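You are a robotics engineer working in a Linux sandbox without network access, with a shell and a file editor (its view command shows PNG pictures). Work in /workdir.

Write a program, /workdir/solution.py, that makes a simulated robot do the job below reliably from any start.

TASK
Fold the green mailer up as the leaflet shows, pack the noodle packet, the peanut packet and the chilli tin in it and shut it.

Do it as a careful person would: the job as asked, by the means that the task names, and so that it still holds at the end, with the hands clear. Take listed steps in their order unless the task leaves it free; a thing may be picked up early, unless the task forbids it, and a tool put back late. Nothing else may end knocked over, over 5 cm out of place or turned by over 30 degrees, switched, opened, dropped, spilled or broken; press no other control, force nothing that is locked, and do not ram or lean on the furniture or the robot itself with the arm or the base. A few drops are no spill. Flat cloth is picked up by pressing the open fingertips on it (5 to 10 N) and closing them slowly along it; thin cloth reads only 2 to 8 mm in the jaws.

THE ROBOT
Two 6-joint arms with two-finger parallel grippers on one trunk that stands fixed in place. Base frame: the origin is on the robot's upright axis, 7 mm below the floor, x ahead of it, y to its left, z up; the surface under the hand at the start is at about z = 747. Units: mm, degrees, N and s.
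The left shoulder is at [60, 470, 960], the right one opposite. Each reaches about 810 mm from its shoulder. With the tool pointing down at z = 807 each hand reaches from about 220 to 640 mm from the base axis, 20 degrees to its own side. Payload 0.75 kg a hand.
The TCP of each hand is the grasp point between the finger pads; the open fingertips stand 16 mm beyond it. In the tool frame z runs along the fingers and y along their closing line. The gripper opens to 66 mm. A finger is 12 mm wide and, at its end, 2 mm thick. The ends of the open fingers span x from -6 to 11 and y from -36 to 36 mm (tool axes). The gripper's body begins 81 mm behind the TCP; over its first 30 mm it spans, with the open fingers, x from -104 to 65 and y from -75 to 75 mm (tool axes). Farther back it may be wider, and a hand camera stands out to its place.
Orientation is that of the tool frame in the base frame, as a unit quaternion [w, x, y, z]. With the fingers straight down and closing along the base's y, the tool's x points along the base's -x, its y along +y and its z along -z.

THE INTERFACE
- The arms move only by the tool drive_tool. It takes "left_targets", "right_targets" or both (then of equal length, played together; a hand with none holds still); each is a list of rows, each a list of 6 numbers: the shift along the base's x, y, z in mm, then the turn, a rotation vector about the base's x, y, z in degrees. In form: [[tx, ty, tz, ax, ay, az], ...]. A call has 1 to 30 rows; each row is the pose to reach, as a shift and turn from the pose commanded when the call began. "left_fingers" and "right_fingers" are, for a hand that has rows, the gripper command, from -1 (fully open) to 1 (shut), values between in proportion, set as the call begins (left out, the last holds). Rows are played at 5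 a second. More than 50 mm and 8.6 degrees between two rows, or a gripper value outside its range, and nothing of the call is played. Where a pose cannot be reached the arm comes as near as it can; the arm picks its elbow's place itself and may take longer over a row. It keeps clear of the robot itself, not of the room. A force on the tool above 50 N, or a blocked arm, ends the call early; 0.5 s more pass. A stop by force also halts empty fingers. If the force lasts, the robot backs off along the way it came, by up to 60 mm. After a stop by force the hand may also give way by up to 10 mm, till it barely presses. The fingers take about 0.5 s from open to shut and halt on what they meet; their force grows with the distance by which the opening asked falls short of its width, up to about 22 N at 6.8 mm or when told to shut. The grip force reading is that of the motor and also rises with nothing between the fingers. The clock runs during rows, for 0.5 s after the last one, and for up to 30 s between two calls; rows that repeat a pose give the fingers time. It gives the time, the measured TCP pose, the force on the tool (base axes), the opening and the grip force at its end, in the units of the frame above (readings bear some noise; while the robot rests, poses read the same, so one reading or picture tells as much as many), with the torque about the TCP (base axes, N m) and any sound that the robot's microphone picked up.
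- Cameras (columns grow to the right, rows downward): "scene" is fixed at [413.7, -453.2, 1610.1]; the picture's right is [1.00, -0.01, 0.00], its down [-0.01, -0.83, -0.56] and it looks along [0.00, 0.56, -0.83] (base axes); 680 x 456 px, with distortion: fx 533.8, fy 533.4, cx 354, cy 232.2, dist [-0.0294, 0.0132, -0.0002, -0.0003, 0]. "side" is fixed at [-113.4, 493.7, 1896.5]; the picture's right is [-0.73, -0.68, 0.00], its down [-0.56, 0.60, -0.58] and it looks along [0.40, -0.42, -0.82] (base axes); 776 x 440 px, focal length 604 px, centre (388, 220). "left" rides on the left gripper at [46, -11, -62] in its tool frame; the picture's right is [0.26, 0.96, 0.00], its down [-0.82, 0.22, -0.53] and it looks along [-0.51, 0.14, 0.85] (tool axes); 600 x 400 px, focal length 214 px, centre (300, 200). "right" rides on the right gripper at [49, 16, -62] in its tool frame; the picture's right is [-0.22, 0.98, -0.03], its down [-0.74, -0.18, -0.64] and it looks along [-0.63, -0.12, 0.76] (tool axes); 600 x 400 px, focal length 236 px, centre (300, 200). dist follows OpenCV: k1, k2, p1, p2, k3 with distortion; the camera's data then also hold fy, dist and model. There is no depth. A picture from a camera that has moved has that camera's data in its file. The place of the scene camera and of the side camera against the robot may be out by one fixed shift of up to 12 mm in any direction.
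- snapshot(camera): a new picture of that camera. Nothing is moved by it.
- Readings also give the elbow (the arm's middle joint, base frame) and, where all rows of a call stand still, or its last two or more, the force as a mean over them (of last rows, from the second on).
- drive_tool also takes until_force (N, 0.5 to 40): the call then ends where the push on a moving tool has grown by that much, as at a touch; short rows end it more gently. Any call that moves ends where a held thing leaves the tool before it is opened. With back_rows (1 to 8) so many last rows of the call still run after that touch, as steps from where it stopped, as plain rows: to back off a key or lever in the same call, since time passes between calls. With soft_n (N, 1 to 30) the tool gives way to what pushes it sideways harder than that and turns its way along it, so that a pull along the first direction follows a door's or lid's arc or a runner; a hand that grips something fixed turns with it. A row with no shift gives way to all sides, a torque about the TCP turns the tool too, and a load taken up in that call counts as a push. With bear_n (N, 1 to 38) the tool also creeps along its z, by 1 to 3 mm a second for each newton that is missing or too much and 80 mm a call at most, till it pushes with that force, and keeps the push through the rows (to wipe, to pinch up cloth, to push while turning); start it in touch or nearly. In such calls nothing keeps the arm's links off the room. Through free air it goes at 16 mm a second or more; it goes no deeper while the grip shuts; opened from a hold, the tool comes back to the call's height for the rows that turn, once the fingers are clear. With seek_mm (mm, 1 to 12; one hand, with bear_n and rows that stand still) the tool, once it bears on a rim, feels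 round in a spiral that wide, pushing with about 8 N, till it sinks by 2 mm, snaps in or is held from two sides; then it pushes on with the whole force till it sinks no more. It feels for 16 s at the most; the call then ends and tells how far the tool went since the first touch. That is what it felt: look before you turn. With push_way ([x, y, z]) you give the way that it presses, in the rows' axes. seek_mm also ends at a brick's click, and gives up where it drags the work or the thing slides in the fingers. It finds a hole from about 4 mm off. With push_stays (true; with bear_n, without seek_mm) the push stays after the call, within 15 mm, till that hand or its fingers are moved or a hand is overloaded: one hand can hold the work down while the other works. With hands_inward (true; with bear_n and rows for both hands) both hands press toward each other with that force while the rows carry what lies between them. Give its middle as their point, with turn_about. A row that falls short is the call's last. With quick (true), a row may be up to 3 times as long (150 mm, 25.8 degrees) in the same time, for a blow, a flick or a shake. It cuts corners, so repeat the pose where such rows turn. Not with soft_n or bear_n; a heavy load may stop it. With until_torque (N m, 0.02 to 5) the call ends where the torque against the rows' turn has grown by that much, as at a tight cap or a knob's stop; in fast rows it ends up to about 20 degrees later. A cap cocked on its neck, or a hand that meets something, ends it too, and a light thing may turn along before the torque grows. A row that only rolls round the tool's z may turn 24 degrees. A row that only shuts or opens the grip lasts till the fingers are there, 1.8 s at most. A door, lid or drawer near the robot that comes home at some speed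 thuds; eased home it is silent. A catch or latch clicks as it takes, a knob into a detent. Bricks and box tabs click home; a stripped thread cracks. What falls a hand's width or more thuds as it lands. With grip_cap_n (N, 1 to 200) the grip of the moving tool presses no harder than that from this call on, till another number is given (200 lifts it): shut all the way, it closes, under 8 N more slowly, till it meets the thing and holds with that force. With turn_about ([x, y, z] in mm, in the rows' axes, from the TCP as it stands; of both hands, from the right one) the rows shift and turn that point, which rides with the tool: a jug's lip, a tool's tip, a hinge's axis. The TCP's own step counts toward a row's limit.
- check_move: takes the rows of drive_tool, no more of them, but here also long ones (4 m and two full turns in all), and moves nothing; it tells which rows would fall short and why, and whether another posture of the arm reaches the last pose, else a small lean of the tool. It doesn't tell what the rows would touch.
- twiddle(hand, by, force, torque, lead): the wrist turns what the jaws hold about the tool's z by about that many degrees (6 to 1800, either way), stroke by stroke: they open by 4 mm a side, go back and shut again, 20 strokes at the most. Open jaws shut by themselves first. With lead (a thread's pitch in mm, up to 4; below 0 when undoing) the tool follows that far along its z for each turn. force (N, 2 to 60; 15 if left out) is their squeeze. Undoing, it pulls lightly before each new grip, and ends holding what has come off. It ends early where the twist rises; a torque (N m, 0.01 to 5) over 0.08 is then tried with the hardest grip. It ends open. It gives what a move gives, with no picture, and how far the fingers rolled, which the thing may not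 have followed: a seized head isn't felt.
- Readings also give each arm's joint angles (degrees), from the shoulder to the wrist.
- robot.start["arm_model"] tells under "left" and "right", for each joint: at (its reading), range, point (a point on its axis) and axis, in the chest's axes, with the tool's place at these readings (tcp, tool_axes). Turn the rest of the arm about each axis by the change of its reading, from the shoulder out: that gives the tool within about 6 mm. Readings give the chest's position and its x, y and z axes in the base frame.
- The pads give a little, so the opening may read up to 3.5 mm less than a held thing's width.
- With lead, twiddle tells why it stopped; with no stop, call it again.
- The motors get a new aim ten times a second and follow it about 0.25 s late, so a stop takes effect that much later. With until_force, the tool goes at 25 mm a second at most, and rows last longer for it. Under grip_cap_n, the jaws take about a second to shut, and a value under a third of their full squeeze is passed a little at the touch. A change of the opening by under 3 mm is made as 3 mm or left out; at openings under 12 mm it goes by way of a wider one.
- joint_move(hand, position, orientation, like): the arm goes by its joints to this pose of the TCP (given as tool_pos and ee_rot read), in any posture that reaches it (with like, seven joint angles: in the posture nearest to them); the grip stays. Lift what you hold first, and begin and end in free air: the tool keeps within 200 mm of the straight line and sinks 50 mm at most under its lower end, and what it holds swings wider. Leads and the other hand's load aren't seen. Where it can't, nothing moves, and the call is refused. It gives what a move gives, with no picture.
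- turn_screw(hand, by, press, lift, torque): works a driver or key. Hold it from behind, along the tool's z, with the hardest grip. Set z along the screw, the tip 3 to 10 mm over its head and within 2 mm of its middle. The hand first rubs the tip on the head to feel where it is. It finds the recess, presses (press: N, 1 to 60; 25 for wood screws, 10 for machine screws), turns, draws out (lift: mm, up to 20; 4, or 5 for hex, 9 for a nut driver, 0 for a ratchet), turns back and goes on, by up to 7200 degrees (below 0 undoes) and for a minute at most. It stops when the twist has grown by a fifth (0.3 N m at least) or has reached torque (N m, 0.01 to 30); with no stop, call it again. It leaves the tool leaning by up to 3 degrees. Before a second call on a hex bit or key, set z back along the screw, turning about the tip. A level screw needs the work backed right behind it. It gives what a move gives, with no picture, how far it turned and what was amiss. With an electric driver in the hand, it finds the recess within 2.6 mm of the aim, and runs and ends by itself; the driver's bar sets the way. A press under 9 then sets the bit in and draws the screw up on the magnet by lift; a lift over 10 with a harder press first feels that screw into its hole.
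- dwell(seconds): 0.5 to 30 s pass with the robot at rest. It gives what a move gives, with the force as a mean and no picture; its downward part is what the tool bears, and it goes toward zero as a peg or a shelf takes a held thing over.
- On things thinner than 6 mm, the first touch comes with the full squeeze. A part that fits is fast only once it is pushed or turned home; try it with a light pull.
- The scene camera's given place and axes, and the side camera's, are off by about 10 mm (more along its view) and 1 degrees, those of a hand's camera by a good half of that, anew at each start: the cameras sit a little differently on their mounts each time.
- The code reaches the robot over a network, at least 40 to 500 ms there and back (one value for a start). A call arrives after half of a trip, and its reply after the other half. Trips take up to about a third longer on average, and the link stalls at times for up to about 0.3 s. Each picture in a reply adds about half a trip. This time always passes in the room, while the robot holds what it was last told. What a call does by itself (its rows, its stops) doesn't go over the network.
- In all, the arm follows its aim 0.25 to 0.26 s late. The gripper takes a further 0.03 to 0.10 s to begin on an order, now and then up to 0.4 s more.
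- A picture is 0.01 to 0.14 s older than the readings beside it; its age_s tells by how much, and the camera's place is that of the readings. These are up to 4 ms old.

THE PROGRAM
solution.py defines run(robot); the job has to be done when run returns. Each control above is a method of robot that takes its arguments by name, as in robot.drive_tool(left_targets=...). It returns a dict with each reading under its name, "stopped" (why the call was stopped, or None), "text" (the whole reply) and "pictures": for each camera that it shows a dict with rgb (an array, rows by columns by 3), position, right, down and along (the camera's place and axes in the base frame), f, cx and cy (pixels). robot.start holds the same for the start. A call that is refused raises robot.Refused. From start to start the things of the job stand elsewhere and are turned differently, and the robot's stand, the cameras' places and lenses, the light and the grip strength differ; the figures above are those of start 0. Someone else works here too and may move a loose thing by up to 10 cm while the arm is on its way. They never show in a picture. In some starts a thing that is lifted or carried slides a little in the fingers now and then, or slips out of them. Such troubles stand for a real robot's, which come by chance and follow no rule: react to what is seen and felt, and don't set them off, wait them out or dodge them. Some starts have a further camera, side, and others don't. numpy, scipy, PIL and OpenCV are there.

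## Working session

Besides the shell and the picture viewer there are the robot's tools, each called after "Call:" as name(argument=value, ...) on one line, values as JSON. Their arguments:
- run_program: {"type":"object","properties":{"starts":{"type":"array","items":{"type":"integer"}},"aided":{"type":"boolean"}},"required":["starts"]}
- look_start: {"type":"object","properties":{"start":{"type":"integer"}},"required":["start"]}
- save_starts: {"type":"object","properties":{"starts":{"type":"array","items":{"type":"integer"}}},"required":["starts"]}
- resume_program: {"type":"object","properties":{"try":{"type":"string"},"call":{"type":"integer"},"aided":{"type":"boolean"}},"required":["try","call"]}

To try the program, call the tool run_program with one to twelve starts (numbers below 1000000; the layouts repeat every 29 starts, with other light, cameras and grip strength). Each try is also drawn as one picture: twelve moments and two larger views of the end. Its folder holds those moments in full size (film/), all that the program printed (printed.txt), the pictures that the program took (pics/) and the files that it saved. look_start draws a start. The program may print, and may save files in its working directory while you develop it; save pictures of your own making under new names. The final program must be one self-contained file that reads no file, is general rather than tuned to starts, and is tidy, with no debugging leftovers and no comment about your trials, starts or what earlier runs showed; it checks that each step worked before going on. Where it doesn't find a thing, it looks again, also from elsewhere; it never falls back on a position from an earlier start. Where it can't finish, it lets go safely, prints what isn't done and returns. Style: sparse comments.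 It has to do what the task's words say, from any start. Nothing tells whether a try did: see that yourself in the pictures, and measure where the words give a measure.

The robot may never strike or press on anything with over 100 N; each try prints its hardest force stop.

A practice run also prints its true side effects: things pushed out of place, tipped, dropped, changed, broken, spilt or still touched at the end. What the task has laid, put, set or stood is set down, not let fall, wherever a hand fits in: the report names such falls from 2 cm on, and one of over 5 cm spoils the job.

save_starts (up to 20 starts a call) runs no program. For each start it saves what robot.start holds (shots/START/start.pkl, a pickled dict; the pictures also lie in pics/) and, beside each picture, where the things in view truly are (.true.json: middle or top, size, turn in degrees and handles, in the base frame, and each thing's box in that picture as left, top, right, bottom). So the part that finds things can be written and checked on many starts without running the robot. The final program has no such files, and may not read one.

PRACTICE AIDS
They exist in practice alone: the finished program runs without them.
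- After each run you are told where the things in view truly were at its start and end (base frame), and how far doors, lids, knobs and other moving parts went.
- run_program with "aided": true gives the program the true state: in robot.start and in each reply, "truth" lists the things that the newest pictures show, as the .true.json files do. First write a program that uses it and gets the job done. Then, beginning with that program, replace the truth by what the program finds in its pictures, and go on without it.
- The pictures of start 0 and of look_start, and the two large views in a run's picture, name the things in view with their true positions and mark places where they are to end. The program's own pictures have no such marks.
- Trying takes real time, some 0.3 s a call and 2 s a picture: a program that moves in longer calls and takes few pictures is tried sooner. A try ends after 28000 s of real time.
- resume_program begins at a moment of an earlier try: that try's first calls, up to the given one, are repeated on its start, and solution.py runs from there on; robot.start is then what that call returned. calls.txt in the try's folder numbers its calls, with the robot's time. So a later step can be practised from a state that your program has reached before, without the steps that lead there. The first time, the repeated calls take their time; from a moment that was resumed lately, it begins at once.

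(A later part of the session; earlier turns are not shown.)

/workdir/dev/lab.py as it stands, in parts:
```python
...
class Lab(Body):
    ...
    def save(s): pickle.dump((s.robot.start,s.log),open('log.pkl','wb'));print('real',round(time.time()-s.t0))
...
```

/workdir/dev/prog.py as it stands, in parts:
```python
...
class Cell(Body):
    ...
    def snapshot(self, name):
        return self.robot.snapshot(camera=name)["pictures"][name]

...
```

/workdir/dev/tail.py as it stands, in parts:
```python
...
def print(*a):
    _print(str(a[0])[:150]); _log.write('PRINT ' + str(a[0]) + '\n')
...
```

```bash
cd /workdir && ls runs/182_start221/pics | grep png | tr '\n' ' '; echo; awk '$2>440 && $2<1100' runs/182_start221/calls.txt | awk '{printf "%s:%s:%s ", $1,$2,substr($4,1,1)}'; grep -v -E 's (drive_tool|snapshot|joint_move|dwell|check_move)$' runs/182_start221/calls.txt | head
```

```text
000_left.png 000_right.png 000_scene.png 000_side.png 003_right.png 006_right.png 008_right.png 014_right.png 018_right.png 020_right.png 025_right.png 029_right.png 033_left.png 035_left.png 039_left.png 041_left.png 044_left.png 047_left.png 050_left.png 052_left.png 057_scene.png 058_side.png 060_left.png 063_scene.png 064_side.png 065_right.png 070_scene.png 071_side.png 072_right.png 083_scene.png 084_side.png 085_right.png 089_scene.png 090_side.png 091_right.png 095_scene.png 096_side.png 097_right.png 106_scene.png 107_side.png 108_right.png 112_scene.png 113_side.png 114_right.png 118_scene.png 119_side.png 120_right.png 129_scene.png 130_side.png 131_right.png 141_scene.png 142_side.png 146_scene.png 147_side.png 156_scene.png 157_side.png 168_scene.png 169_side.png 170_right.png 175_scene.png 176_side.png 177_right.png 181_scene.png 182_side.png 183_right.png 195_scene.png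 196_side.png 197_right.png 203_scene.png 204_side.png 205_right.png 209_scene.png 210_side.png 211_right.png 221_scene.png 222_side.png 223_right.png 224_left.png 236_scene.png 237_side.png 238_left.png 239_right.png 242_scene.png 243_side.png 244_left.png 245_right.png 248_scene.png 249_side.png 252_scene.png 253_side.png 254_left.png 255_right.png 258_scene.png 259_side.png 267_scene.png 268_side.png 280_scene.png 281_side.png 282_right.png 283_left.png 291_scene.png 292_side.png 293_left.png 294_right.png 297_scene.png 298_side.png 306_scene.png 307_side.png 308_left.png 309_right.png 324_scene.png 325_side.png 326_right.png 327_left.png 336_scene.png 337_side.png 343_scene.png 344_side.png 345_left.png 353_scene.png 354_side.png 355_left.png 356_right.png 366_scene.png 367_side.png 368_right.png 379_scene.png 380_side.png 383_scene.png 384_side.png 391_scene.png 392_side.png 393_left.png 394_right.png 404_scene.png 405_side.png 406_right.png 416_scene.png 417_side.png 418_right.png 427_scene.png 428_side.png 429_right.png 430_left.png 440_scene.png 441_side.png 445_scene.png 446_side.png 447_left.png 448_right.png 456_scene.png 457_side.png 458_left.png 459_right.png 463_scene.png 464_side.png 465_left.png 466_right.png 472_scene.png 473_side.png 474_left.png 475_right.png 479_scene.png 480_side.png 481_left.png 482_right.png 486_scene.png 487_side.png 488_left.png 489_right.png 497_scene.png 498_side.png 499_left.png 503_scene.png 504_side.png 505_left.png 506_right.png 510_scene.png 511_side.png 512_left.png 519_scene.png 520_side.png 521_left.png 525_scene.png 526_side.png 527_left.png 534_scene.png 535_side.png 542_scene.png 543_side.png 571_scene.png 572_side.png 573_left.png 574_right.png 592_scene.png 593_side.png 594_left.png 595_right.png 596_scene.png 597_side.png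 598_left.png 599_right.png 602_scene.png 603_side.png 604_left.png 609_scene.png 610_side.png 611_left.png 641_scene.png 642_side.png 659_scene.png 660_side.png 661_left.png 662_right.png 663_scene.png 664_side.png 665_left.png 666_right.png 670_scene.png 671_side.png 672_left.png 677_scene.png 678_side.png 679_left.png 709_scene.png 710_side.png 711_left.png 712_right.png 730_scene.png 731_side.png 732_left.png 733_right.png 734_scene.png 735_side.png 736_left.png 737_right.png 741_scene.png 742_side.png 743_left.png 748_scene.png 749_side.png 750_left.png 779_scene.png 780_side.png 781_left.png 782_right.png 800_scene.png 801_side.png 802_left.png 803_right.png 
282:440.1:j 283:441.8:j 284:444.2:d 285:449.5:d 286:451.3:d 287:453.3:d 288:457.8:d 289:460.3:d 290:467.2:d 291:469.0:d 292:472.0:d 293:474.5:j 294:474.6:s 295:474.9:s 296:475.1:s 297:475.5:s 298:479.6:j 299:482.0:j 300:483.2:j 301:485.0:d 302:486.6:d 303:488.0:d 304:490.0:d 305:491.0:d 306:491.1:s 307:491.2:s 308:499.8:j 309:501.9:j 310:504.0:j 311:506.6:d 312:508.1:d 313:508.2:s 314:508.3:s 315:508.5:s 316:511.4:j 317:512.5:j 318:514.3:d 319:515.7:d 320:517.1:d 321:518.5:d 322:520.5:d 323:520.6:s 324:520.8:s 325:521.1:s 326:521.3:s 327:526.0:j 328:528.0:j 329:530.1:j 330:531.3:j 331:532.9:d 332:539.0:d 333:541.6:d 334:543.8:j 335:545.0:j 336:545.1:s 337:545.3:s 338:545.5:s 339:549.5:j 340:551.4:j 341:553.3:j 342:555.2:j 343:556.5:j 344:558.3:d 345:559.9:d 346:561.4:d 347:562.8:d 348:563.8:d 349:563.9:s 350:564.1:s 351:571.7:d 352:573.1:d 353:573.2:s 354:573.4:s 355:574.8:j 356:576.6:d 357:578.0:d 358:579.5:d 359:580.9:d 360:582.9:d 361:583.0:s 362:583.1:s 363:583.5:s 364:583.7:s 365:587.8:j 366:590.3:j 367:592.9:j 368:594.0:j 369:596.2:d 370:602.5:d 371:604.5:d 372:607.8:j 373:610.2:j 374:610.3:s 375:610.5:s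 376:610.6:s 377:614.0:j 378:616.5:j 379:618.1:j 380:619.0:j 381:621.0:d 382:624.5:d 383:626.1:d 384:628.4:j 385:629.5:j 386:629.5:s 387:629.7:s 388:629.9:s 389:632.1:j 390:633.9:j 391:635.9:d 392:639.1:d 393:640.8:d 394:643.6:j 395:646.1:j 396:648.6:j 397:648.8:s 398:649.0:s 399:649.1:s 400:649.5:s 401:652.7:j 402:654.9:j 403:656.1:j 404:659.1:d 405:661.3:d 406:662.8:d 407:664.2:d 408:665.7:d 409:666.7:d 410:666.8:s 411:667.0:s 412:675.1:d 413:676.7:d 414:678.1:d 415:678.2:s 416:678.4:s 417:678.8:s 418:678.9:s 419:682.3:j 420:683.3:j 421:684.9:d 422:691.6:d 423:693.6:d 424:698.4:d 425:700.3:j 426:700.4:s 427:700.6:s 428:700.8:s 429:701.2:s 430:710.8:d 431:712.2:d 432:713.6:d 433:713.7:s 434:713.9:s 435:714.1:s 436:714.5:s 437:717.9:j 438:720.1:d 439:726.4:d 440:729.0:d 441:731.2:j 442:731.3:s 443:731.5:s 444:731.7:s 445:732.0:s 446:740.1:d 447:741.5:d 448:742.9:d 449:743.0:s 450:743.2:s 451:743.4:s 452:743.8:s 453:751.6:d 454:753.1:d 455:754.5:d 456:754.6:s 457:754.8:s 458:755.0:s 459:755.4:s 460:761.3:j 461:762.4:j 462:764.4:d 463:768.3:d 464:769.9:d 465:772.3:j 466:773.8:j 467:773.9:s 468:774.1:s 469:774.3:s 470:781.9:d 471:783.3:d 472:784.7:d 473:784.8:s 474:785.0:s 475:785.2:s 476:785.5:s 477:792.1:d 478:793.5:d 479:795.2:d 480:795.3:s 481:795.4:s 482:795.6:s 483:798.0:j 484:799.3:j 485:801.3:d 486:804.8:d 487:806.5:d 488:808.5:j 489:808.6:s 490:808.8:s 491:809.0:s 492:818.5:d 493:819.9:d 494:821.3:d 495:821.4:s 496:821.6:s 497:821.8:s 498:823.5:j 499:827.5:d 500:832.6:d 501:833.8:d 502:838.9:d 503:840.3:d 504:840.4:s 505:840.6:s 506:842.6:d 507:844.6:d 508:846.9:d 509:854.3:d 510:855.7:d 511:857.1:d 512:857.2:s 513:857.4:s 514:859.2:d 515:860.9:d 516:862.4:d 517:867.2:d 518:868.7:d 519:869.9:d 520:871.3:d 521:873.5:d 522:875.3:d 523:877.6:d 524:879.4:d 525:881.6:d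 526:883.4:d 527:885.6:d 528:887.5:d 529:889.7:d 530:892.0:d 531:894.2:d 532:896.5:d 533:898.7:d 534:901.0:d 535:903.3:d 536:905.6:d 537:907.8:d 538:909.4:d 539:910.4:d 540:910.5:s 541:910.7:s 542:911.2:s 543:911.4:s 544:913.5:d 545:914.7:d 546:918.2:d 547:919.4:d 548:920.6:d 549:922.0:d 550:923.4:d 551:924.2:d 552:926.5:j 553:928.9:j 554:931.2:j 555:932.8:d 556:934.8:d 557:937.9:j 558:939.9:j 559:941.5:j 560:943.2:j 561:943.3:s 562:943.5:s 563:943.6:s 564:943.8:s 565:944.5:s 566:944.7:s 567:944.9:s 568:945.1:s 569:948.9:j 570:950.8:j 571:950.9:s 572:951.1:s 573:951.3:s 574:953.7:d 575:955.9:d 576:957.3:d 577:958.7:d 578:958.8:s 579:959.0:s 580:959.2:s 581:963.3:j 582:965.0:d 583:967.4:d 584:969.0:d 585:971.6:d 586:973.6:d 587:975.0:d 588:976.2:d 589:977.6:d 590:979.8:d 591:981.6:d 592:983.9:d 593:985.7:d 594:987.9:d 595:990.2:d 596:992.4:d 597:994.8:d 598:997.0:d 599:999.3:d 600:1001.5:d 601:1003.8:d 602:1006.1:d 603:1008.5:d 604:1010.7:d 605:1013.1:d 606:1015.4:d 607:1017.0:d 608:1018.0:d 609:1018.1:s 610:1018.3:s 611:1020.1:d 612:1021.3:d 613:1024.8:d 614:1026.0:d 615:1027.2:d 616:1028.6:d 617:1030.0:d 618:1031.0:d 619:1032.7:j 620:1035.0:j 621:1037.3:j 622:1038.7:d 623:1040.7:d 624:1044.6:j 625:1046.6:j 626:1048.2:j 627:1048.3:s 628:1048.5:s 629:1048.7:s 630:1048.9:s 631:1049.6:s 632:1049.8:s 633:1050.0:s 634:1050.2:s 635:1053.8:j 636:1056.0:j 637:1057.2:j 638:1057.3:s 639:1057.5:s 640:1057.7:s 641:1060.1:d 642:1062.3:d 643:1063.7:d 644:1065.1:d 645:1065.2:s 646:1065.4:s 647:1065.6:s 648:1070.2:j 649:1071.8:d 650:1074.2:d 651:1075.8:d 652:1078.0:d 653:1079.7:d 654:1081.0:d 655:1082.3:d 656:1084.2:d 657:1086.4:d 658:1088.2:d 659:1090.4:d 660:1092.3:d 661:1094.5:d 662:1096.8:d 663:1099.0:d 
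```

```bash
cd /workdir && cat > tools/sheet.py <<'E'
import sys
from PIL import Image, ImageDraw
d=sys.argv[1]; box=tuple(map(int,sys.argv[2].split(','))); cols=int(sys.argv[3]); names=sys.argv[4:]
w=1500//cols; h=int(w*(box[3]-box[1])/(box[2]-box[0]))
S=Image.new('RGB',(w*cols,h*((len(names)+cols-1)//cols)))
for i,n in enumerate(names):
    im=Image.open(f'{d}/pics/{n}.png').convert('RGB')
    im=(im.crop(box) if n.endswith(('scene','side')) else im).resize((w,h),Image.LANCZOS)
    ImageDraw.Draw(im).text((3,3),n,fill='yellow'); S.paste(im,(i%cols*w,i//cols*h))
S.save('view/a.png')
E
python3 tools/sheet.py runs/182_start221 200,70,440,290 5 440_scene 445_scene 463_scene 472_scene 479_scene 486_scene 497_scene 503_scene 510_scene 519_scene 525_scene 534_scene 542_scene 571_scene 592_scene
```

```text
(no output)
```

View /workdir/view/a.png

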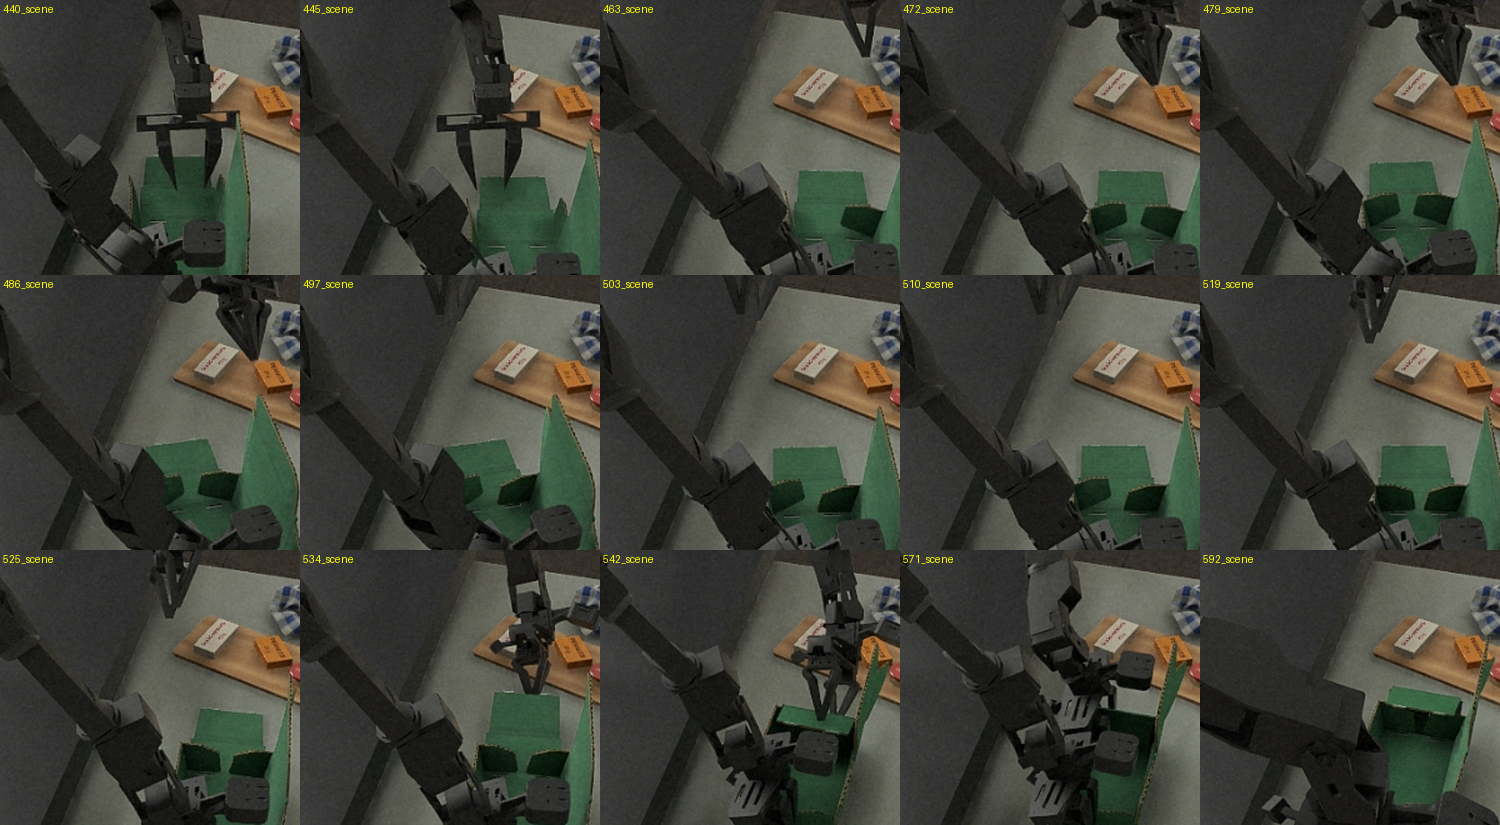

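```bash
cd /workdir && python3 tools/sheet.py runs/182_start221 220,70,520,330 6 000_scene 057_scene 129_scene 195_scene 221_scene 236_scene 242_scene 248_scene 252_scene 258_scene 267_scene 280_scene 291_scene 297_scene 306_scene 324_scene 336_scene 343_scene 353_scene 366_scene 379_scene 383_scene 391_scene 427_scene && cp view/a.png view/b.png && python3 tools/sheet.py runs/182_start221 200,70,530,290 3 573_left 574_right 572_side 594_left 595_right 598_left 604_left 611_left 661_left
```

```text
(no output)
```

View /workdir/view/b.png

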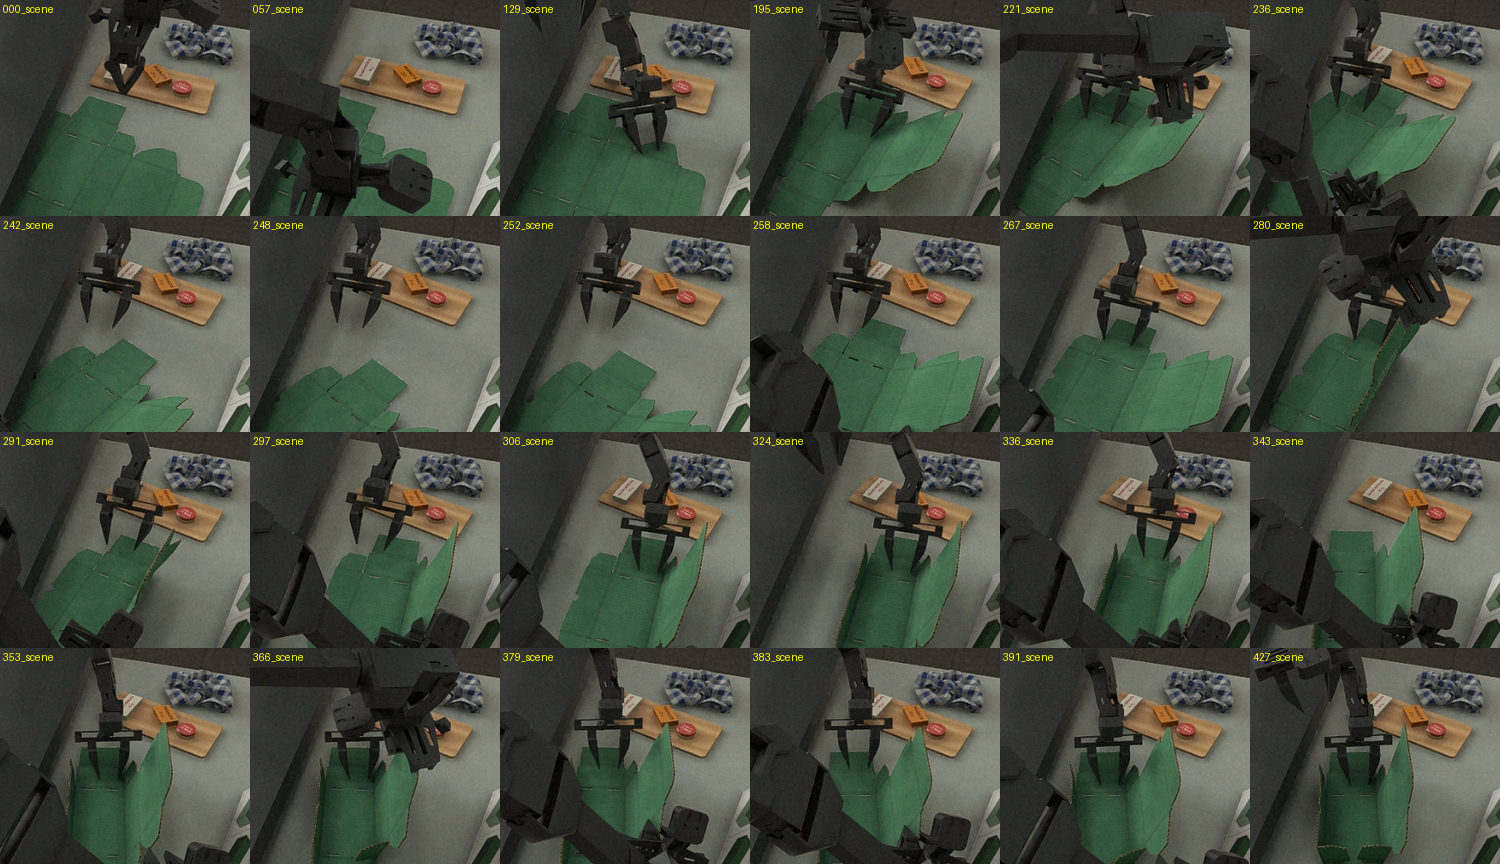

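View /workdir/view/a.png

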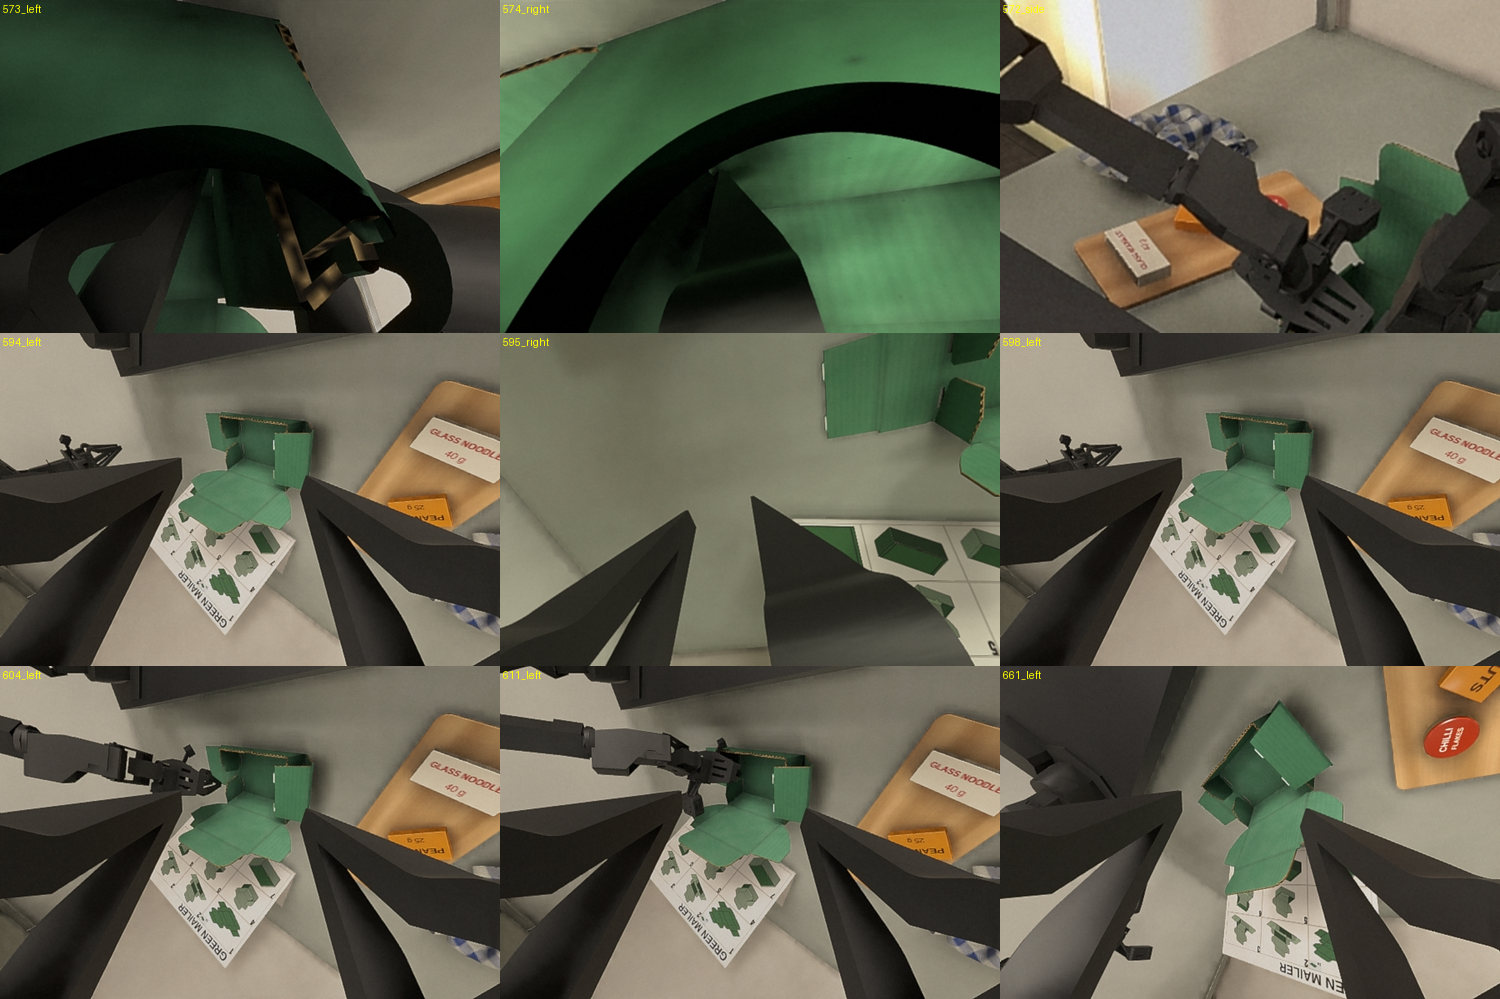

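```bash
cd /workdir && cat tools/inside.py tools/ends.py tools/build.py && python3 tools/ends.py 182 && cp view/a.png view/b.png && python3 tools/inside.py 182 198 211 226
```

```text
"""tools/inside.py RUN: the scene picture of the look before the last pick"""
import sys,glob,cv2,numpy as np,re
rows=[]
for d in sorted(glob.glob(f'/workdir/runs/{sys.argv[1]}_*')):
    if sys.argv[2:] and d.split('start')[-1] not in sys.argv[2:]:continue
    pics=sorted(glob.glob(d+'/pics/*.png'),key=lambda p:int(p.split('/')[-1].split('_')[0]));s=''.join(p.split('_')[-1][2] for p in pics)
    m=list(re.finditer('ed?fgfe',s))
    k=m[-1].start()
    out=[]
    for p in pics[k:k+2]:
        im=cv2.imread(p);h=cv2.cvtColor(im,cv2.COLOR_BGR2HSV);g=((h[...,0]>40)&(h[...,0]<85)&(h[...,1]>70)).astype(np.uint8)
        red=(((h[...,0]<7)|(h[...,0]>172))&(h[...,1]>140)).astype(np.float32)
        sc=cv2.blur(g.astype(np.float32),(70,70))*(cv2.blur(red,(40,40))+.002);y,x=np.unravel_index(sc.argmax(),sc.shape)
        out.append((sc.max(),cv2.resize(cv2.getRectSubPix(im,(170,170),(float(x),float(y))),(230,230))))
    im=max(out,key=lambda k:k[0])[1];cv2.putText(im,d.split('start')[-1],(4,20),0,.7,(255,0,0),2);rows.append(im)
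while len(rows)%6:rows.append(rows[0]*0)
cv2.imwrite('/workdir/view/a.png',np.vstack([np.hstack(rows[i:i+6]) for i in range(0,len(rows),6)]))
"""tools/ends.py RUN: for each start the last film frame, and the left camera's last picture that has most red+orange inside green"""
import sys,glob,cv2,numpy as np
rows=[]
for d in sorted(glob.glob(f'/workdir/runs/{sys.argv[1]}_*')):
    end=cv2.imread(sorted(glob.glob(d+'/film/*.png'))[-1])
    pics=sorted(glob.glob(d+'/pics/*.png'))
    im=cv2.resize(end,(400,270));cv2.putText(im,d.split('start')[-1],(4,20),0,.7,(0,0,255),2);rows.append(im)
while len(rows)%4:rows.append(rows[0]*0)
cv2.imwrite('/workdir/view/a.png',np.vstack([np.hstack(rows[i:i+4]) for i in range(0,len(rows),4)]))
import glob,sys
parts=[open(f).read().rstrip('\n') for f in sorted(glob.glob('/workdir/src/[0-9]*.py'))]
code='\n\n\n'.join(parts)+'\n'
open('/workdir/dev/prog.py','w').write(code)
if len(sys.argv)>1:
    tail='' if sys.argv[1]=='final' else '\n\n'+'\n'.join(sys.argv[2:])+'\n'+open('/workdir/dev/tail.py').read()
    open('/workdir/solution.py','w').write(code+tail)Traceback (most recent call last):
  File "/workdir/tools/inside.py", line 8, in <module>
    k=m[-1].start()
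      ~^^^^
IndexError: list index out of range
```

View /workdir/view/b.png

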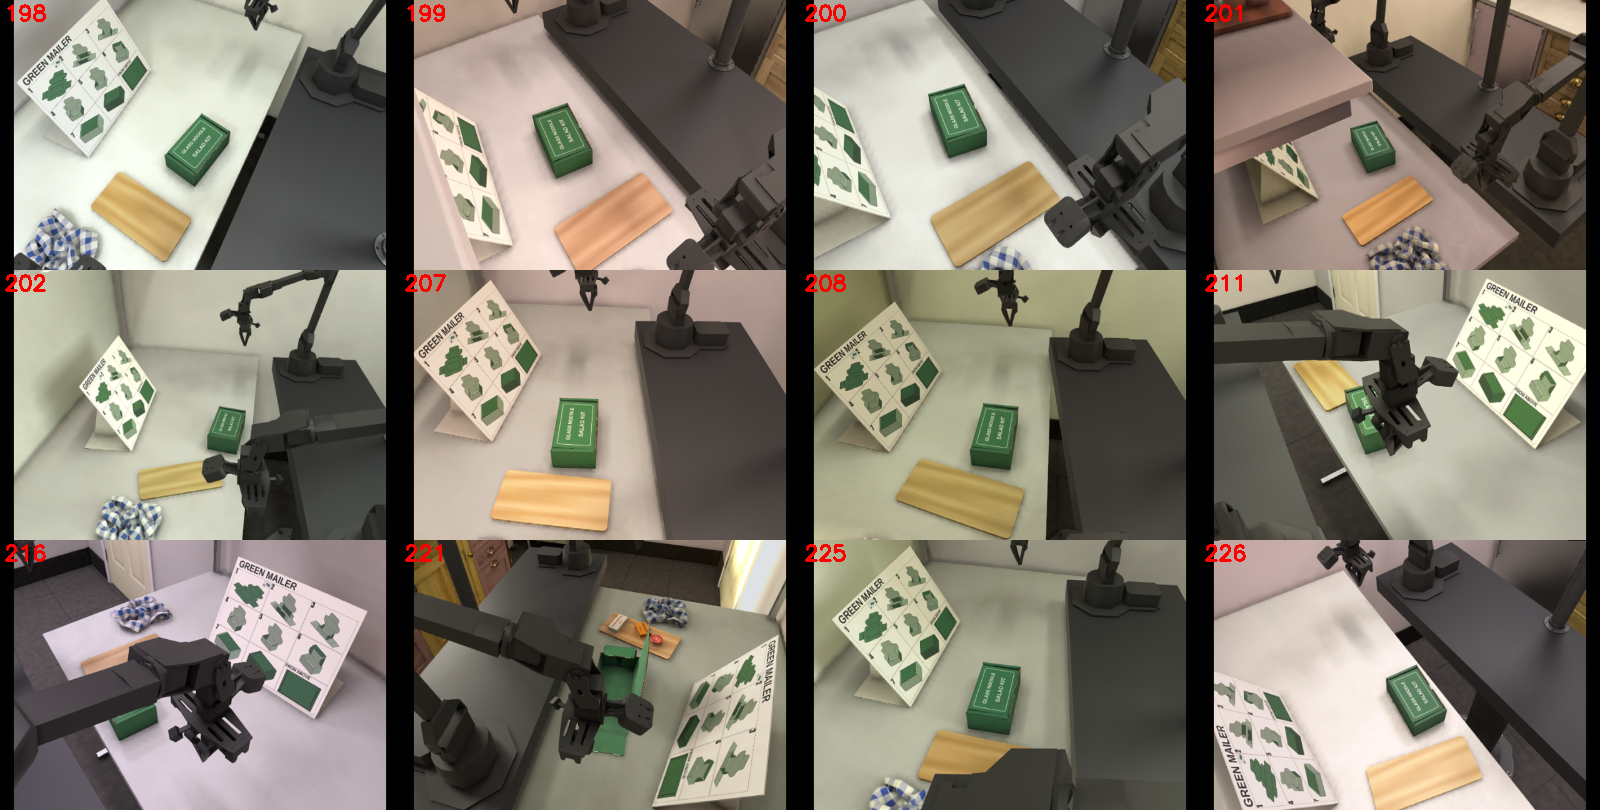

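View /workdir/view/a.png

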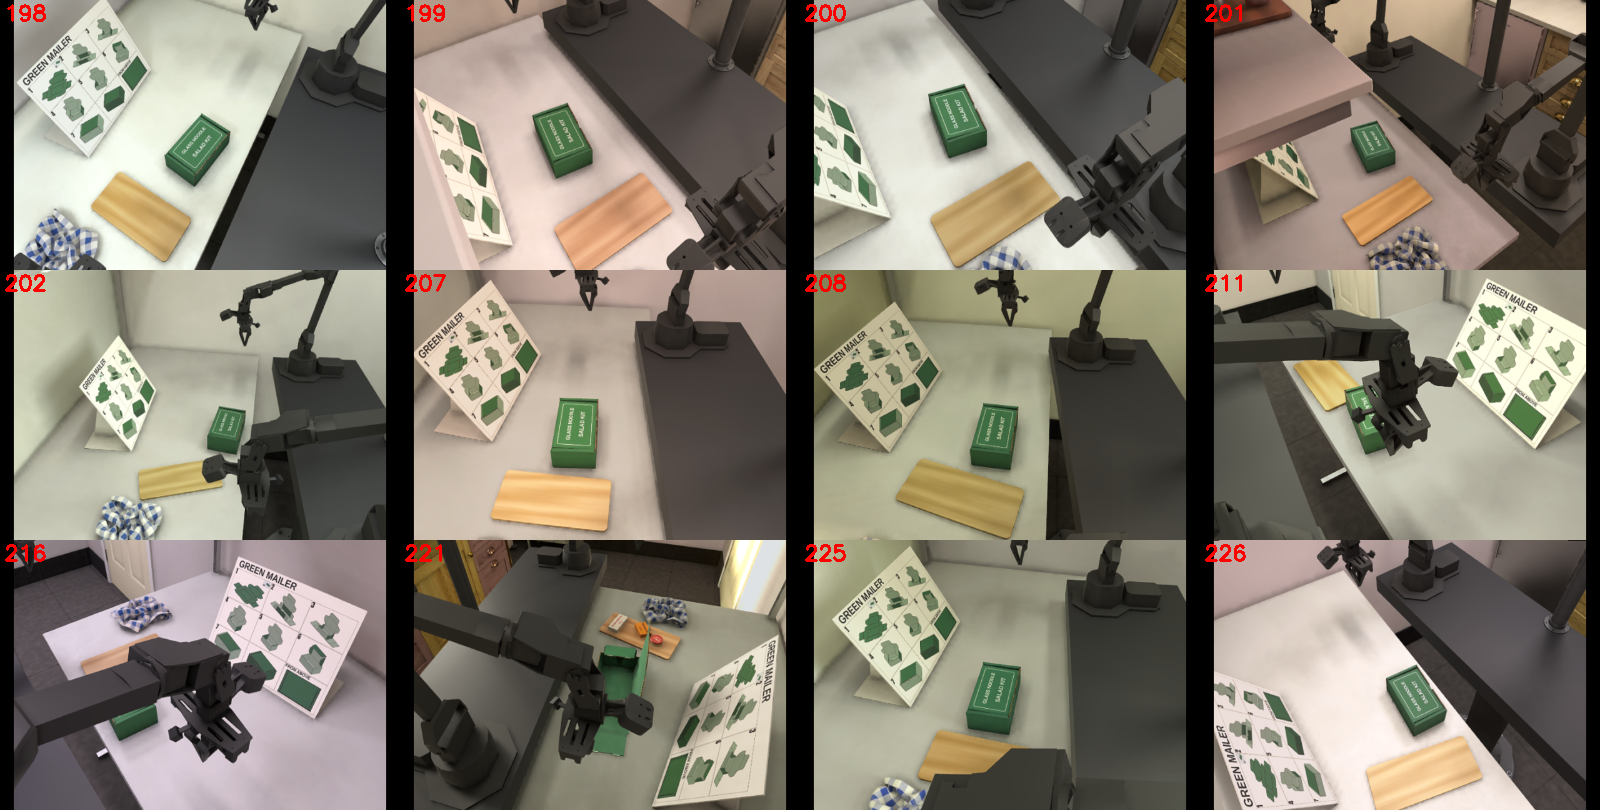

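```bash
cd /workdir && cat > tools/inside2.py <<'E'
import sys,glob,cv2,numpy as np
rows=[]
for s in sys.argv[2:]:
    d=f'/workdir/runs/{sys.argv[1]}_start{s}'
    pics=sorted(glob.glob(d+'/pics/*.png'),key=lambda p:int(p.split('/')[-1].split('_')[0]))
    out=[]
    for p in pics[len(pics)*6//10:]+sorted(glob.glob(d+'/film/*.png'))[6:]:
        im=cv2.imread(p);h=cv2.cvtColor(im,cv2.COLOR_BGR2HSV);g=((h[...,0]>40)&(h[...,0]<85)&(h[...,1]>70)).astype(np.float32)
        red=(((h[...,0]<7)|(h[...,0]>172))&(h[...,1]>140)).astype(np.float32)
        sc=cv2.blur(g,(60,60))**3*(cv2.blur(red,(24,24)));y,x=np.unravel_index(sc.argmax(),sc.shape)
        c=cv2.resize(cv2.getRectSubPix(im,(170,170),(float(x),float(y))),(250,250));cv2.putText(c,s+' '+p.split('/')[-1][:-4],(4,20),0,.6,(255,255,0),2)
        out.append((sc.max(),c))
    rows.append(np.hstack([c for _,c in sorted(out,key=lambda k:-k[0])[:6]]))
cv2.imwrite('/workdir/view/a.png',np.vstack(rows))
E
python3 tools/inside2.py 182 198 211 226; cat dev/tail.py
```

```text
import glob as _glob, pickle as _pickle, time as _time, traceback as _tb, sys as _sys
np.set_printoptions(precision=0, suppress=True, linewidth=200)
_NAMES = {'front wall': 'front', 'back wall': 'back', 'lid': 'lid', 'tuck flap': 'tuck'}
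for _a in SIGN:
    for _k, _v in {'outer wall': 'outer', 'wall top': 'top', 'inner wall': 'inner', 'front ear': 'front ear', 'back ear': 'back ear', 'lid wing': 'wing'}.items():
        _NAMES[_a + ' ' + _k] = _a + ' ' + _v
_short = lambda k: k.replace('left ', 'L').replace('right ', 'R').replace('front ear', 'fe').replace('back ear', 'be')
_i = lambda v: ','.join('%.0f' % x for x in np.ravel(v)).replace('-0,', '0,')
_log = open('log.txt', 'w', buffering=1)
_print = print
def print(*a):
    _print(str(a[0])[:150]); _log.write('PRINT ' + str(a[0]) + '\n')
def _pack(o):
    if isinstance(o, Block): return ('Block', tuple(o))
    if isinstance(o, Pose): return ('Pose', tuple(o))
    if isinstance(o, Mailer): return ('Mailer', o.state.copy())
    if isinstance(o, dict): return ('dict', {k: _pack(v) for k, v in o.items()})
    return ('', _pickle.loads(_pickle.dumps(o)))
def _unpack(t):
    k, v = t
    return Block(*v) if k == 'Block' else Pose(*v) if k == 'Pose' else Mailer(v) if k == 'Mailer' else {a: _unpack(b) for a, b in v.items()} if k == 'dict' else v
class Dev(Job):
    n0 = 0; t = 0; M = None; bias = np.zeros(4)
    def __init__(s, robot):
        s.A = {}; s.shown = {}; s.things = {}; s.saved = []
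        super().__init__(robot); s.truth(robot.start)
    def n(s): return s.robot._n - 1 + s.n0
    def truth(s, r):
        s.t = r.get('time_s', s.t)
        for t in r.get('truth') or []:
            if t['name'] == 'green mailer': s.M = np.r_[t['centre'], (t['yaw'] + 270) % 360 - 180, t['tilt']]
            elif t['name'][13:] in _NAMES and 'now' in t: s.A[_NAMES[t['name'][13:]]] = t['now']
            elif 'mailer' not in t['name']: s.things[t['name'][:6]] = np.r_[t['centre'], t.get('yaw', 0), t.get('tilt', 0)]
    def news(s):
        o = ''
        for k, v in [('M', s.M), *s.A.items(), *[t for t in s.things.items() if len(t[0]) < 7 and (s.M is None or norm(t[1][:2] - s.M[:2]) > 60 or len(s.arms['left'].carried))]]:
            if v is not None and np.abs(v - s.shown.get(k, 0)).max() >= 2: s.shown[k] = v; o += f' {_short(k)}={_i(v)}'
        return o
    def say(s, text):
        _log.write(f'#{s.n()} {s.t:.0f}s {text}{s.news()}\n')
        if s.mailer and text[0] not in '!?':
            with open('spots.pkl', 'ab') as f: _pickle.dump((s.n(), s.dump()), f)
    def peek(s):
        for c in s.cameras: s.view(c)
        s.say('PEEK ' + ' '.join(f'{_short(k)}:{s.A[k]:.0f}' for k in ('front', 'back', 'left top', 'right top') if k in s.A))
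    def take(s, r):
        s.truth(r); super().take(r)
        if r.get('heard') or r.get('stopped'): s.say(f"! {r.get('heard') or ''} {r.get('stopped') or ''}")
        odd = [l for l in r['text'].split('\n') if not re.match(r'(left_|right_|head pan|time_s|chest|truth|heard|stops so far|\w+ joints allow|$)', l)]
        if odd and not r.get('stopped') and odd != s.__dict__.get('odd'): s.odd = odd; s.say('? ' + ' / '.join(odd)[:400])
        return r
    def snapshot(s, name):
        r = s.robot.snapshot(camera=name); s.truth(r); v = r['pictures'][name]
        if globals().get('KEEP', 1):
            d = dict(r['pictures'][name]); d['rgb'] = cv2.imencode('.png', np.asarray(d['rgb'], np.uint8))[1]
            with open('views.pkl', 'ab') as f:
                _pickle.dump(dict(n=s.n(), name=name, data=d, q={h: a.q for h, a in s.arms.items()}, w={h: a.width for h, a in s.arms.items()}, fix={k: c.fix.copy() for k, c in s.cameras.items()}, cast=s.cameras[name].cast,
                                  state=s.mailer and s.mailer.state.copy(), M=s.M, A=dict(s.A), things=dict(s.things)), f)
        return v
    def hand(s, h):
        a = s.arms[h]; p = s.mailer.from_base(a.pose()).p; R = rot(Z, -s.mailer['yaw'])
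        return f"{h[0]}({_i(p)}) e({_i(p - s.mailer.from_base(a.aim()).p)}) L({_i(R @ a.load())}) w{a.width:.0f}" + (f" F{a.felt:.0f}" if a.felt > 30 else "")
    def res(s, k=""):
        s.view("scene"); s.say(f"RES {k} " + " ".join("%.1f" % s.A.get(n, 0) for n in ("front", "back", "left outer", "left top", "left inner")))
    def play(s, *a, **k):
        if _sys.exc_info()[0] is s.robot.Refused: s.n0 -= 1; s.say('! refused')
        return super().play(*a, **k)
    def act(s, side, move):
        try: return super().act(side, move)
        finally: s.say('  ' + s.hand(side))
    def travel(s, side, goal, *a, **k):
        n = s.n(); super().travel(side, goal, *a, **k); s.say(f'  go{s.n() - n} ' + s.hand(side))
    def look(s, *c, **k):
        b = s.mailer.state[:4].copy(); r = super().look(*c, **k); m = s.mailer.state[:4]
        s.say(f"look ({_i(m)}) d({_i(m - b)})" + (f" err({_i(m - s.M[:4] - s.bias)})" if s.M is not None else '') + ''.join(f" {_short(k)}:{s.mailer[k]:.0f}/{s.A.get(k, np.nan):.0f}" for k in c + tuple(k for k in ('front', 'back') if k not in c and abs(s.mailer[k] - s.A.get(k, np.nan)) > 2.5))); return r
    def crease(s, fold, *a, **k): s.say(f'CREASE {fold.name}'); return super().crease(fold, *a, **k)
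    def best_place(s, *a, **k):
        r = super().best_place(*a, **k); r is None or s.say(f'PLACE ({_i(r)})'); return r
    def spot(s, view, good, *a):
        global find_good
        f = find_good; got = []; find_good = lambda *k: got.append(f(*k)) or got[0]
        try: super().spot(view, good, *a)
        finally: find_good = f
        b, score = got[0]; t = s.things.get(good.name[:6])
        s.say(f"spot {good.name[:6]} ({_i(b.middle)}) {score:.2f}" + ('' if t is None else f" err({_i(b.middle - t[:3] - s.bias[:3])},{(atan2(b.R[1, 0], b.R[0, 0]) - t[3] + 90) % 180 - 90:.0f})"))
    def calibrate(s):
        super().calibrate()
        if s.M is not None: s.bias = s.mailer.state[:4] - s.M[:4]
        s.say('CAL bias ' + ' '.join('%.1f' % x for x in s.bias) + ''.join(f"\n   {k} " + ' '.join('%.1f' % x for x in c.fix[0 if c.arm else 6:]) for k, c in s.cameras.items()))
    def dump(s):
        own = {k: _pack(v) for k, v in s.__dict__.items() if k not in ('robot', 'arms', 'cameras', 'saved', 'n0', 'first')}
        return own, {h: {k: _pack(v) for k, v in a.__dict__.items() if k not in ('chain', 'offset')} for h, a in s.arms.items()}, {k: {a: _pack(b) for a, b in c.__dict__.items() if a != 'arm'} for k, c in s.cameras.items()}
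    def load(s, d):
        s.__dict__.update({k: _unpack(v) for k, v in d[0].items()})
        for h, a in s.arms.items(): a.__dict__.update({k: _unpack(v) for k, v in d[1][h].items()})
        for k, c in s.cameras.items():
            c.fix[:] = d[2][k]['fix'][1]; c.__dict__.update({a: _unpack(b) for a, b in d[2][k].items() if a != 'fix'})
        for v in s.first.values(): v.place()
def run(robot):
    t0 = _time.time(); marks = {}; first = 0; resume = globals().get('RESUME')
    if resume:
        best = 1e9
        for d in _glob.glob(f'/workdir/runs/{resume[0]}{"" if "_" in resume[0] else "_*"}'):
            with open(d + '/spots.pkl', 'rb') as f:
                while f.peek(1):
                    k = _pickle.load(f)
                    e = sum(norm(k[1][1][h]['q'][1] - np.array(robot.start[h + '_joint angles'])[JOINTS]) + abs(k[1][1][h]['width'][1] - robot.start[h + '_width']) / 5 for h in SIGN) + abs(k[1][0]['t'][1] - robot.start['time_s']) / 10
                    if e <= best: best, folder, spot = e, d, k
        start, marks = _pickle.load(open(folder + '/marks.pkl', 'rb'))
        now, robot.start, first = robot.start, start, resume[1]
        marks[first] = spot; _log.write(f'#{spot[0]} 0s RESUMED {folder[14:]} off {best:.1f}\n')
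    if not resume and globals().get('NOSIDE') and round(robot.start['left_tool_pos'][0] * 10) % 2:
        robot.start['pictures'].pop('side', None); print('no side camera')
    job = Dev(robot)
    if resume:
        job.load(marks[first][1]); job.n0 = marks[first][0] - job.n()
        if not isinstance(job.table, tuple): job.table = (np.array([-900, 900]), np.full(2, job.table[:, 0].min() - 5))
        if 'push' not in job.__dict__ and job.holder: job.push = job.arms[job.holder].push
        marks = {k: v for k, v in marks.items() if k <= first}
    try:
        for i, (name, step) in list(enumerate(job.steps()))[first:globals().get('LAST', 99) + 1]:
            marks[i] = job.n(), job.dump(); _pickle.dump((robot.start, marks), open('marks.pkl', 'wb'))
            job.say(f'STEP {i} {name}'); globals().get('TRY', lambda j: step())(job)
            if 'TRY' in globals(): break
        marks[i + 1] = job.n(), job.dump(); _pickle.dump((robot.start, marks), open('marks.pkl', 'wb'))
    except Stuck as e: print(f'STUCK step {i}: {e}')
    except Exception: _log.write(_tb.format_exc()); _print(_tb.format_exc()[-500:])
    if 'LAST' not in globals() and 'TRY' not in globals():
        try: job.clear_hands()
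        except Exception: _log.write(_tb.format_exc())
    print(f"marks {' '.join(f'{k}:{v[0]}' for k, v in marks.items())} sim {job.t:.0f} real {_time.time() - t0:.0f}")
```

View /workdir/view/a.png

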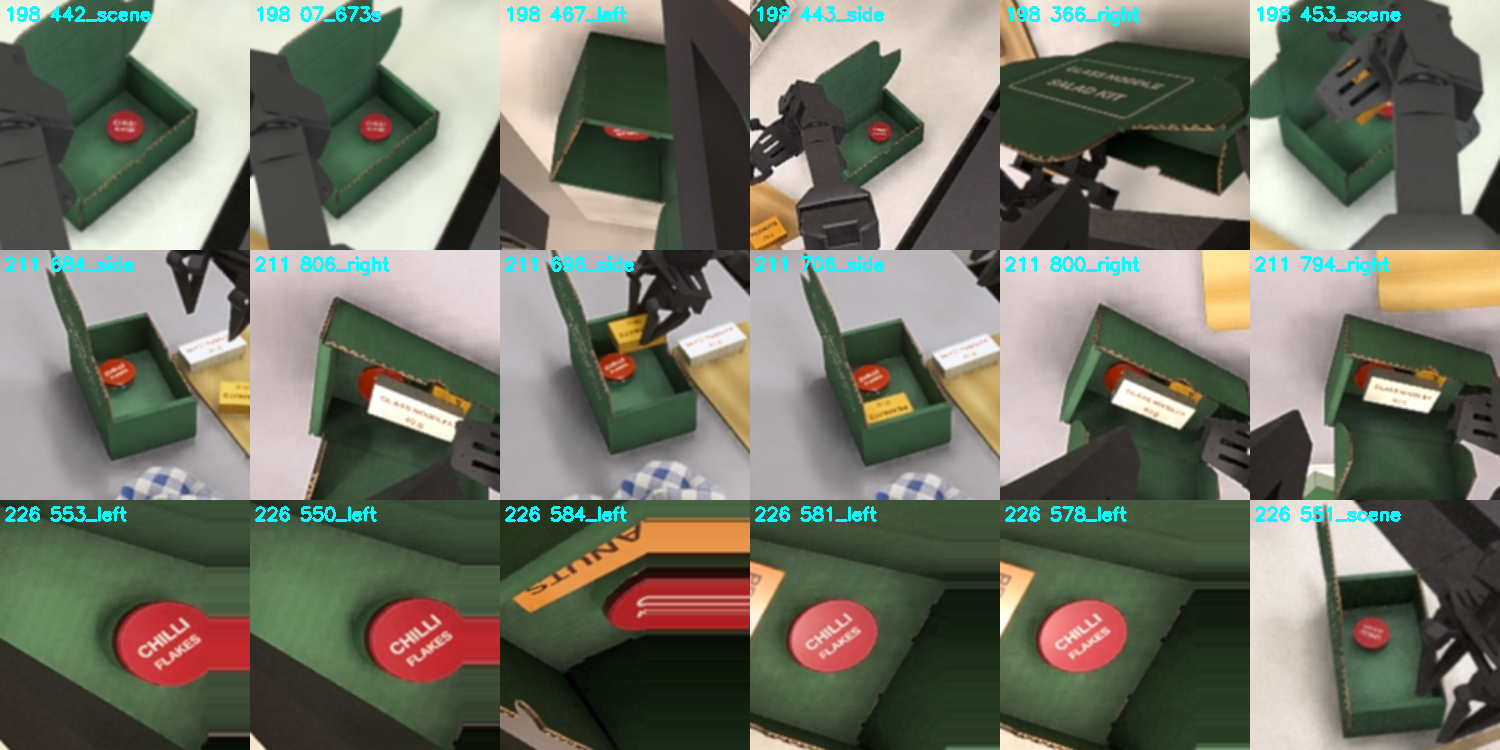

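```bash
cd /workdir && cat > solution.py <<'E'
def run(robot):
    seen = {}
    for c in ("scene", "side", "left", "right"):
        r = robot.snapshot(camera=c)
        for t in r.get("truth") or []:
            seen[t["name"]] = t
    for k, t in seen.items():
        if "mailer" in k:
            print(k[13:], t.get("now"), t.get("centre"), t.get("tilt") if k == "green mailer" else "")
    print({k: robot.start[k] for k in ("left_tool_pos", "left_width", "right_tool_pos", "right_width", "left_contact_force", "right_contact_force")})
E
```

```text
(no output)
```

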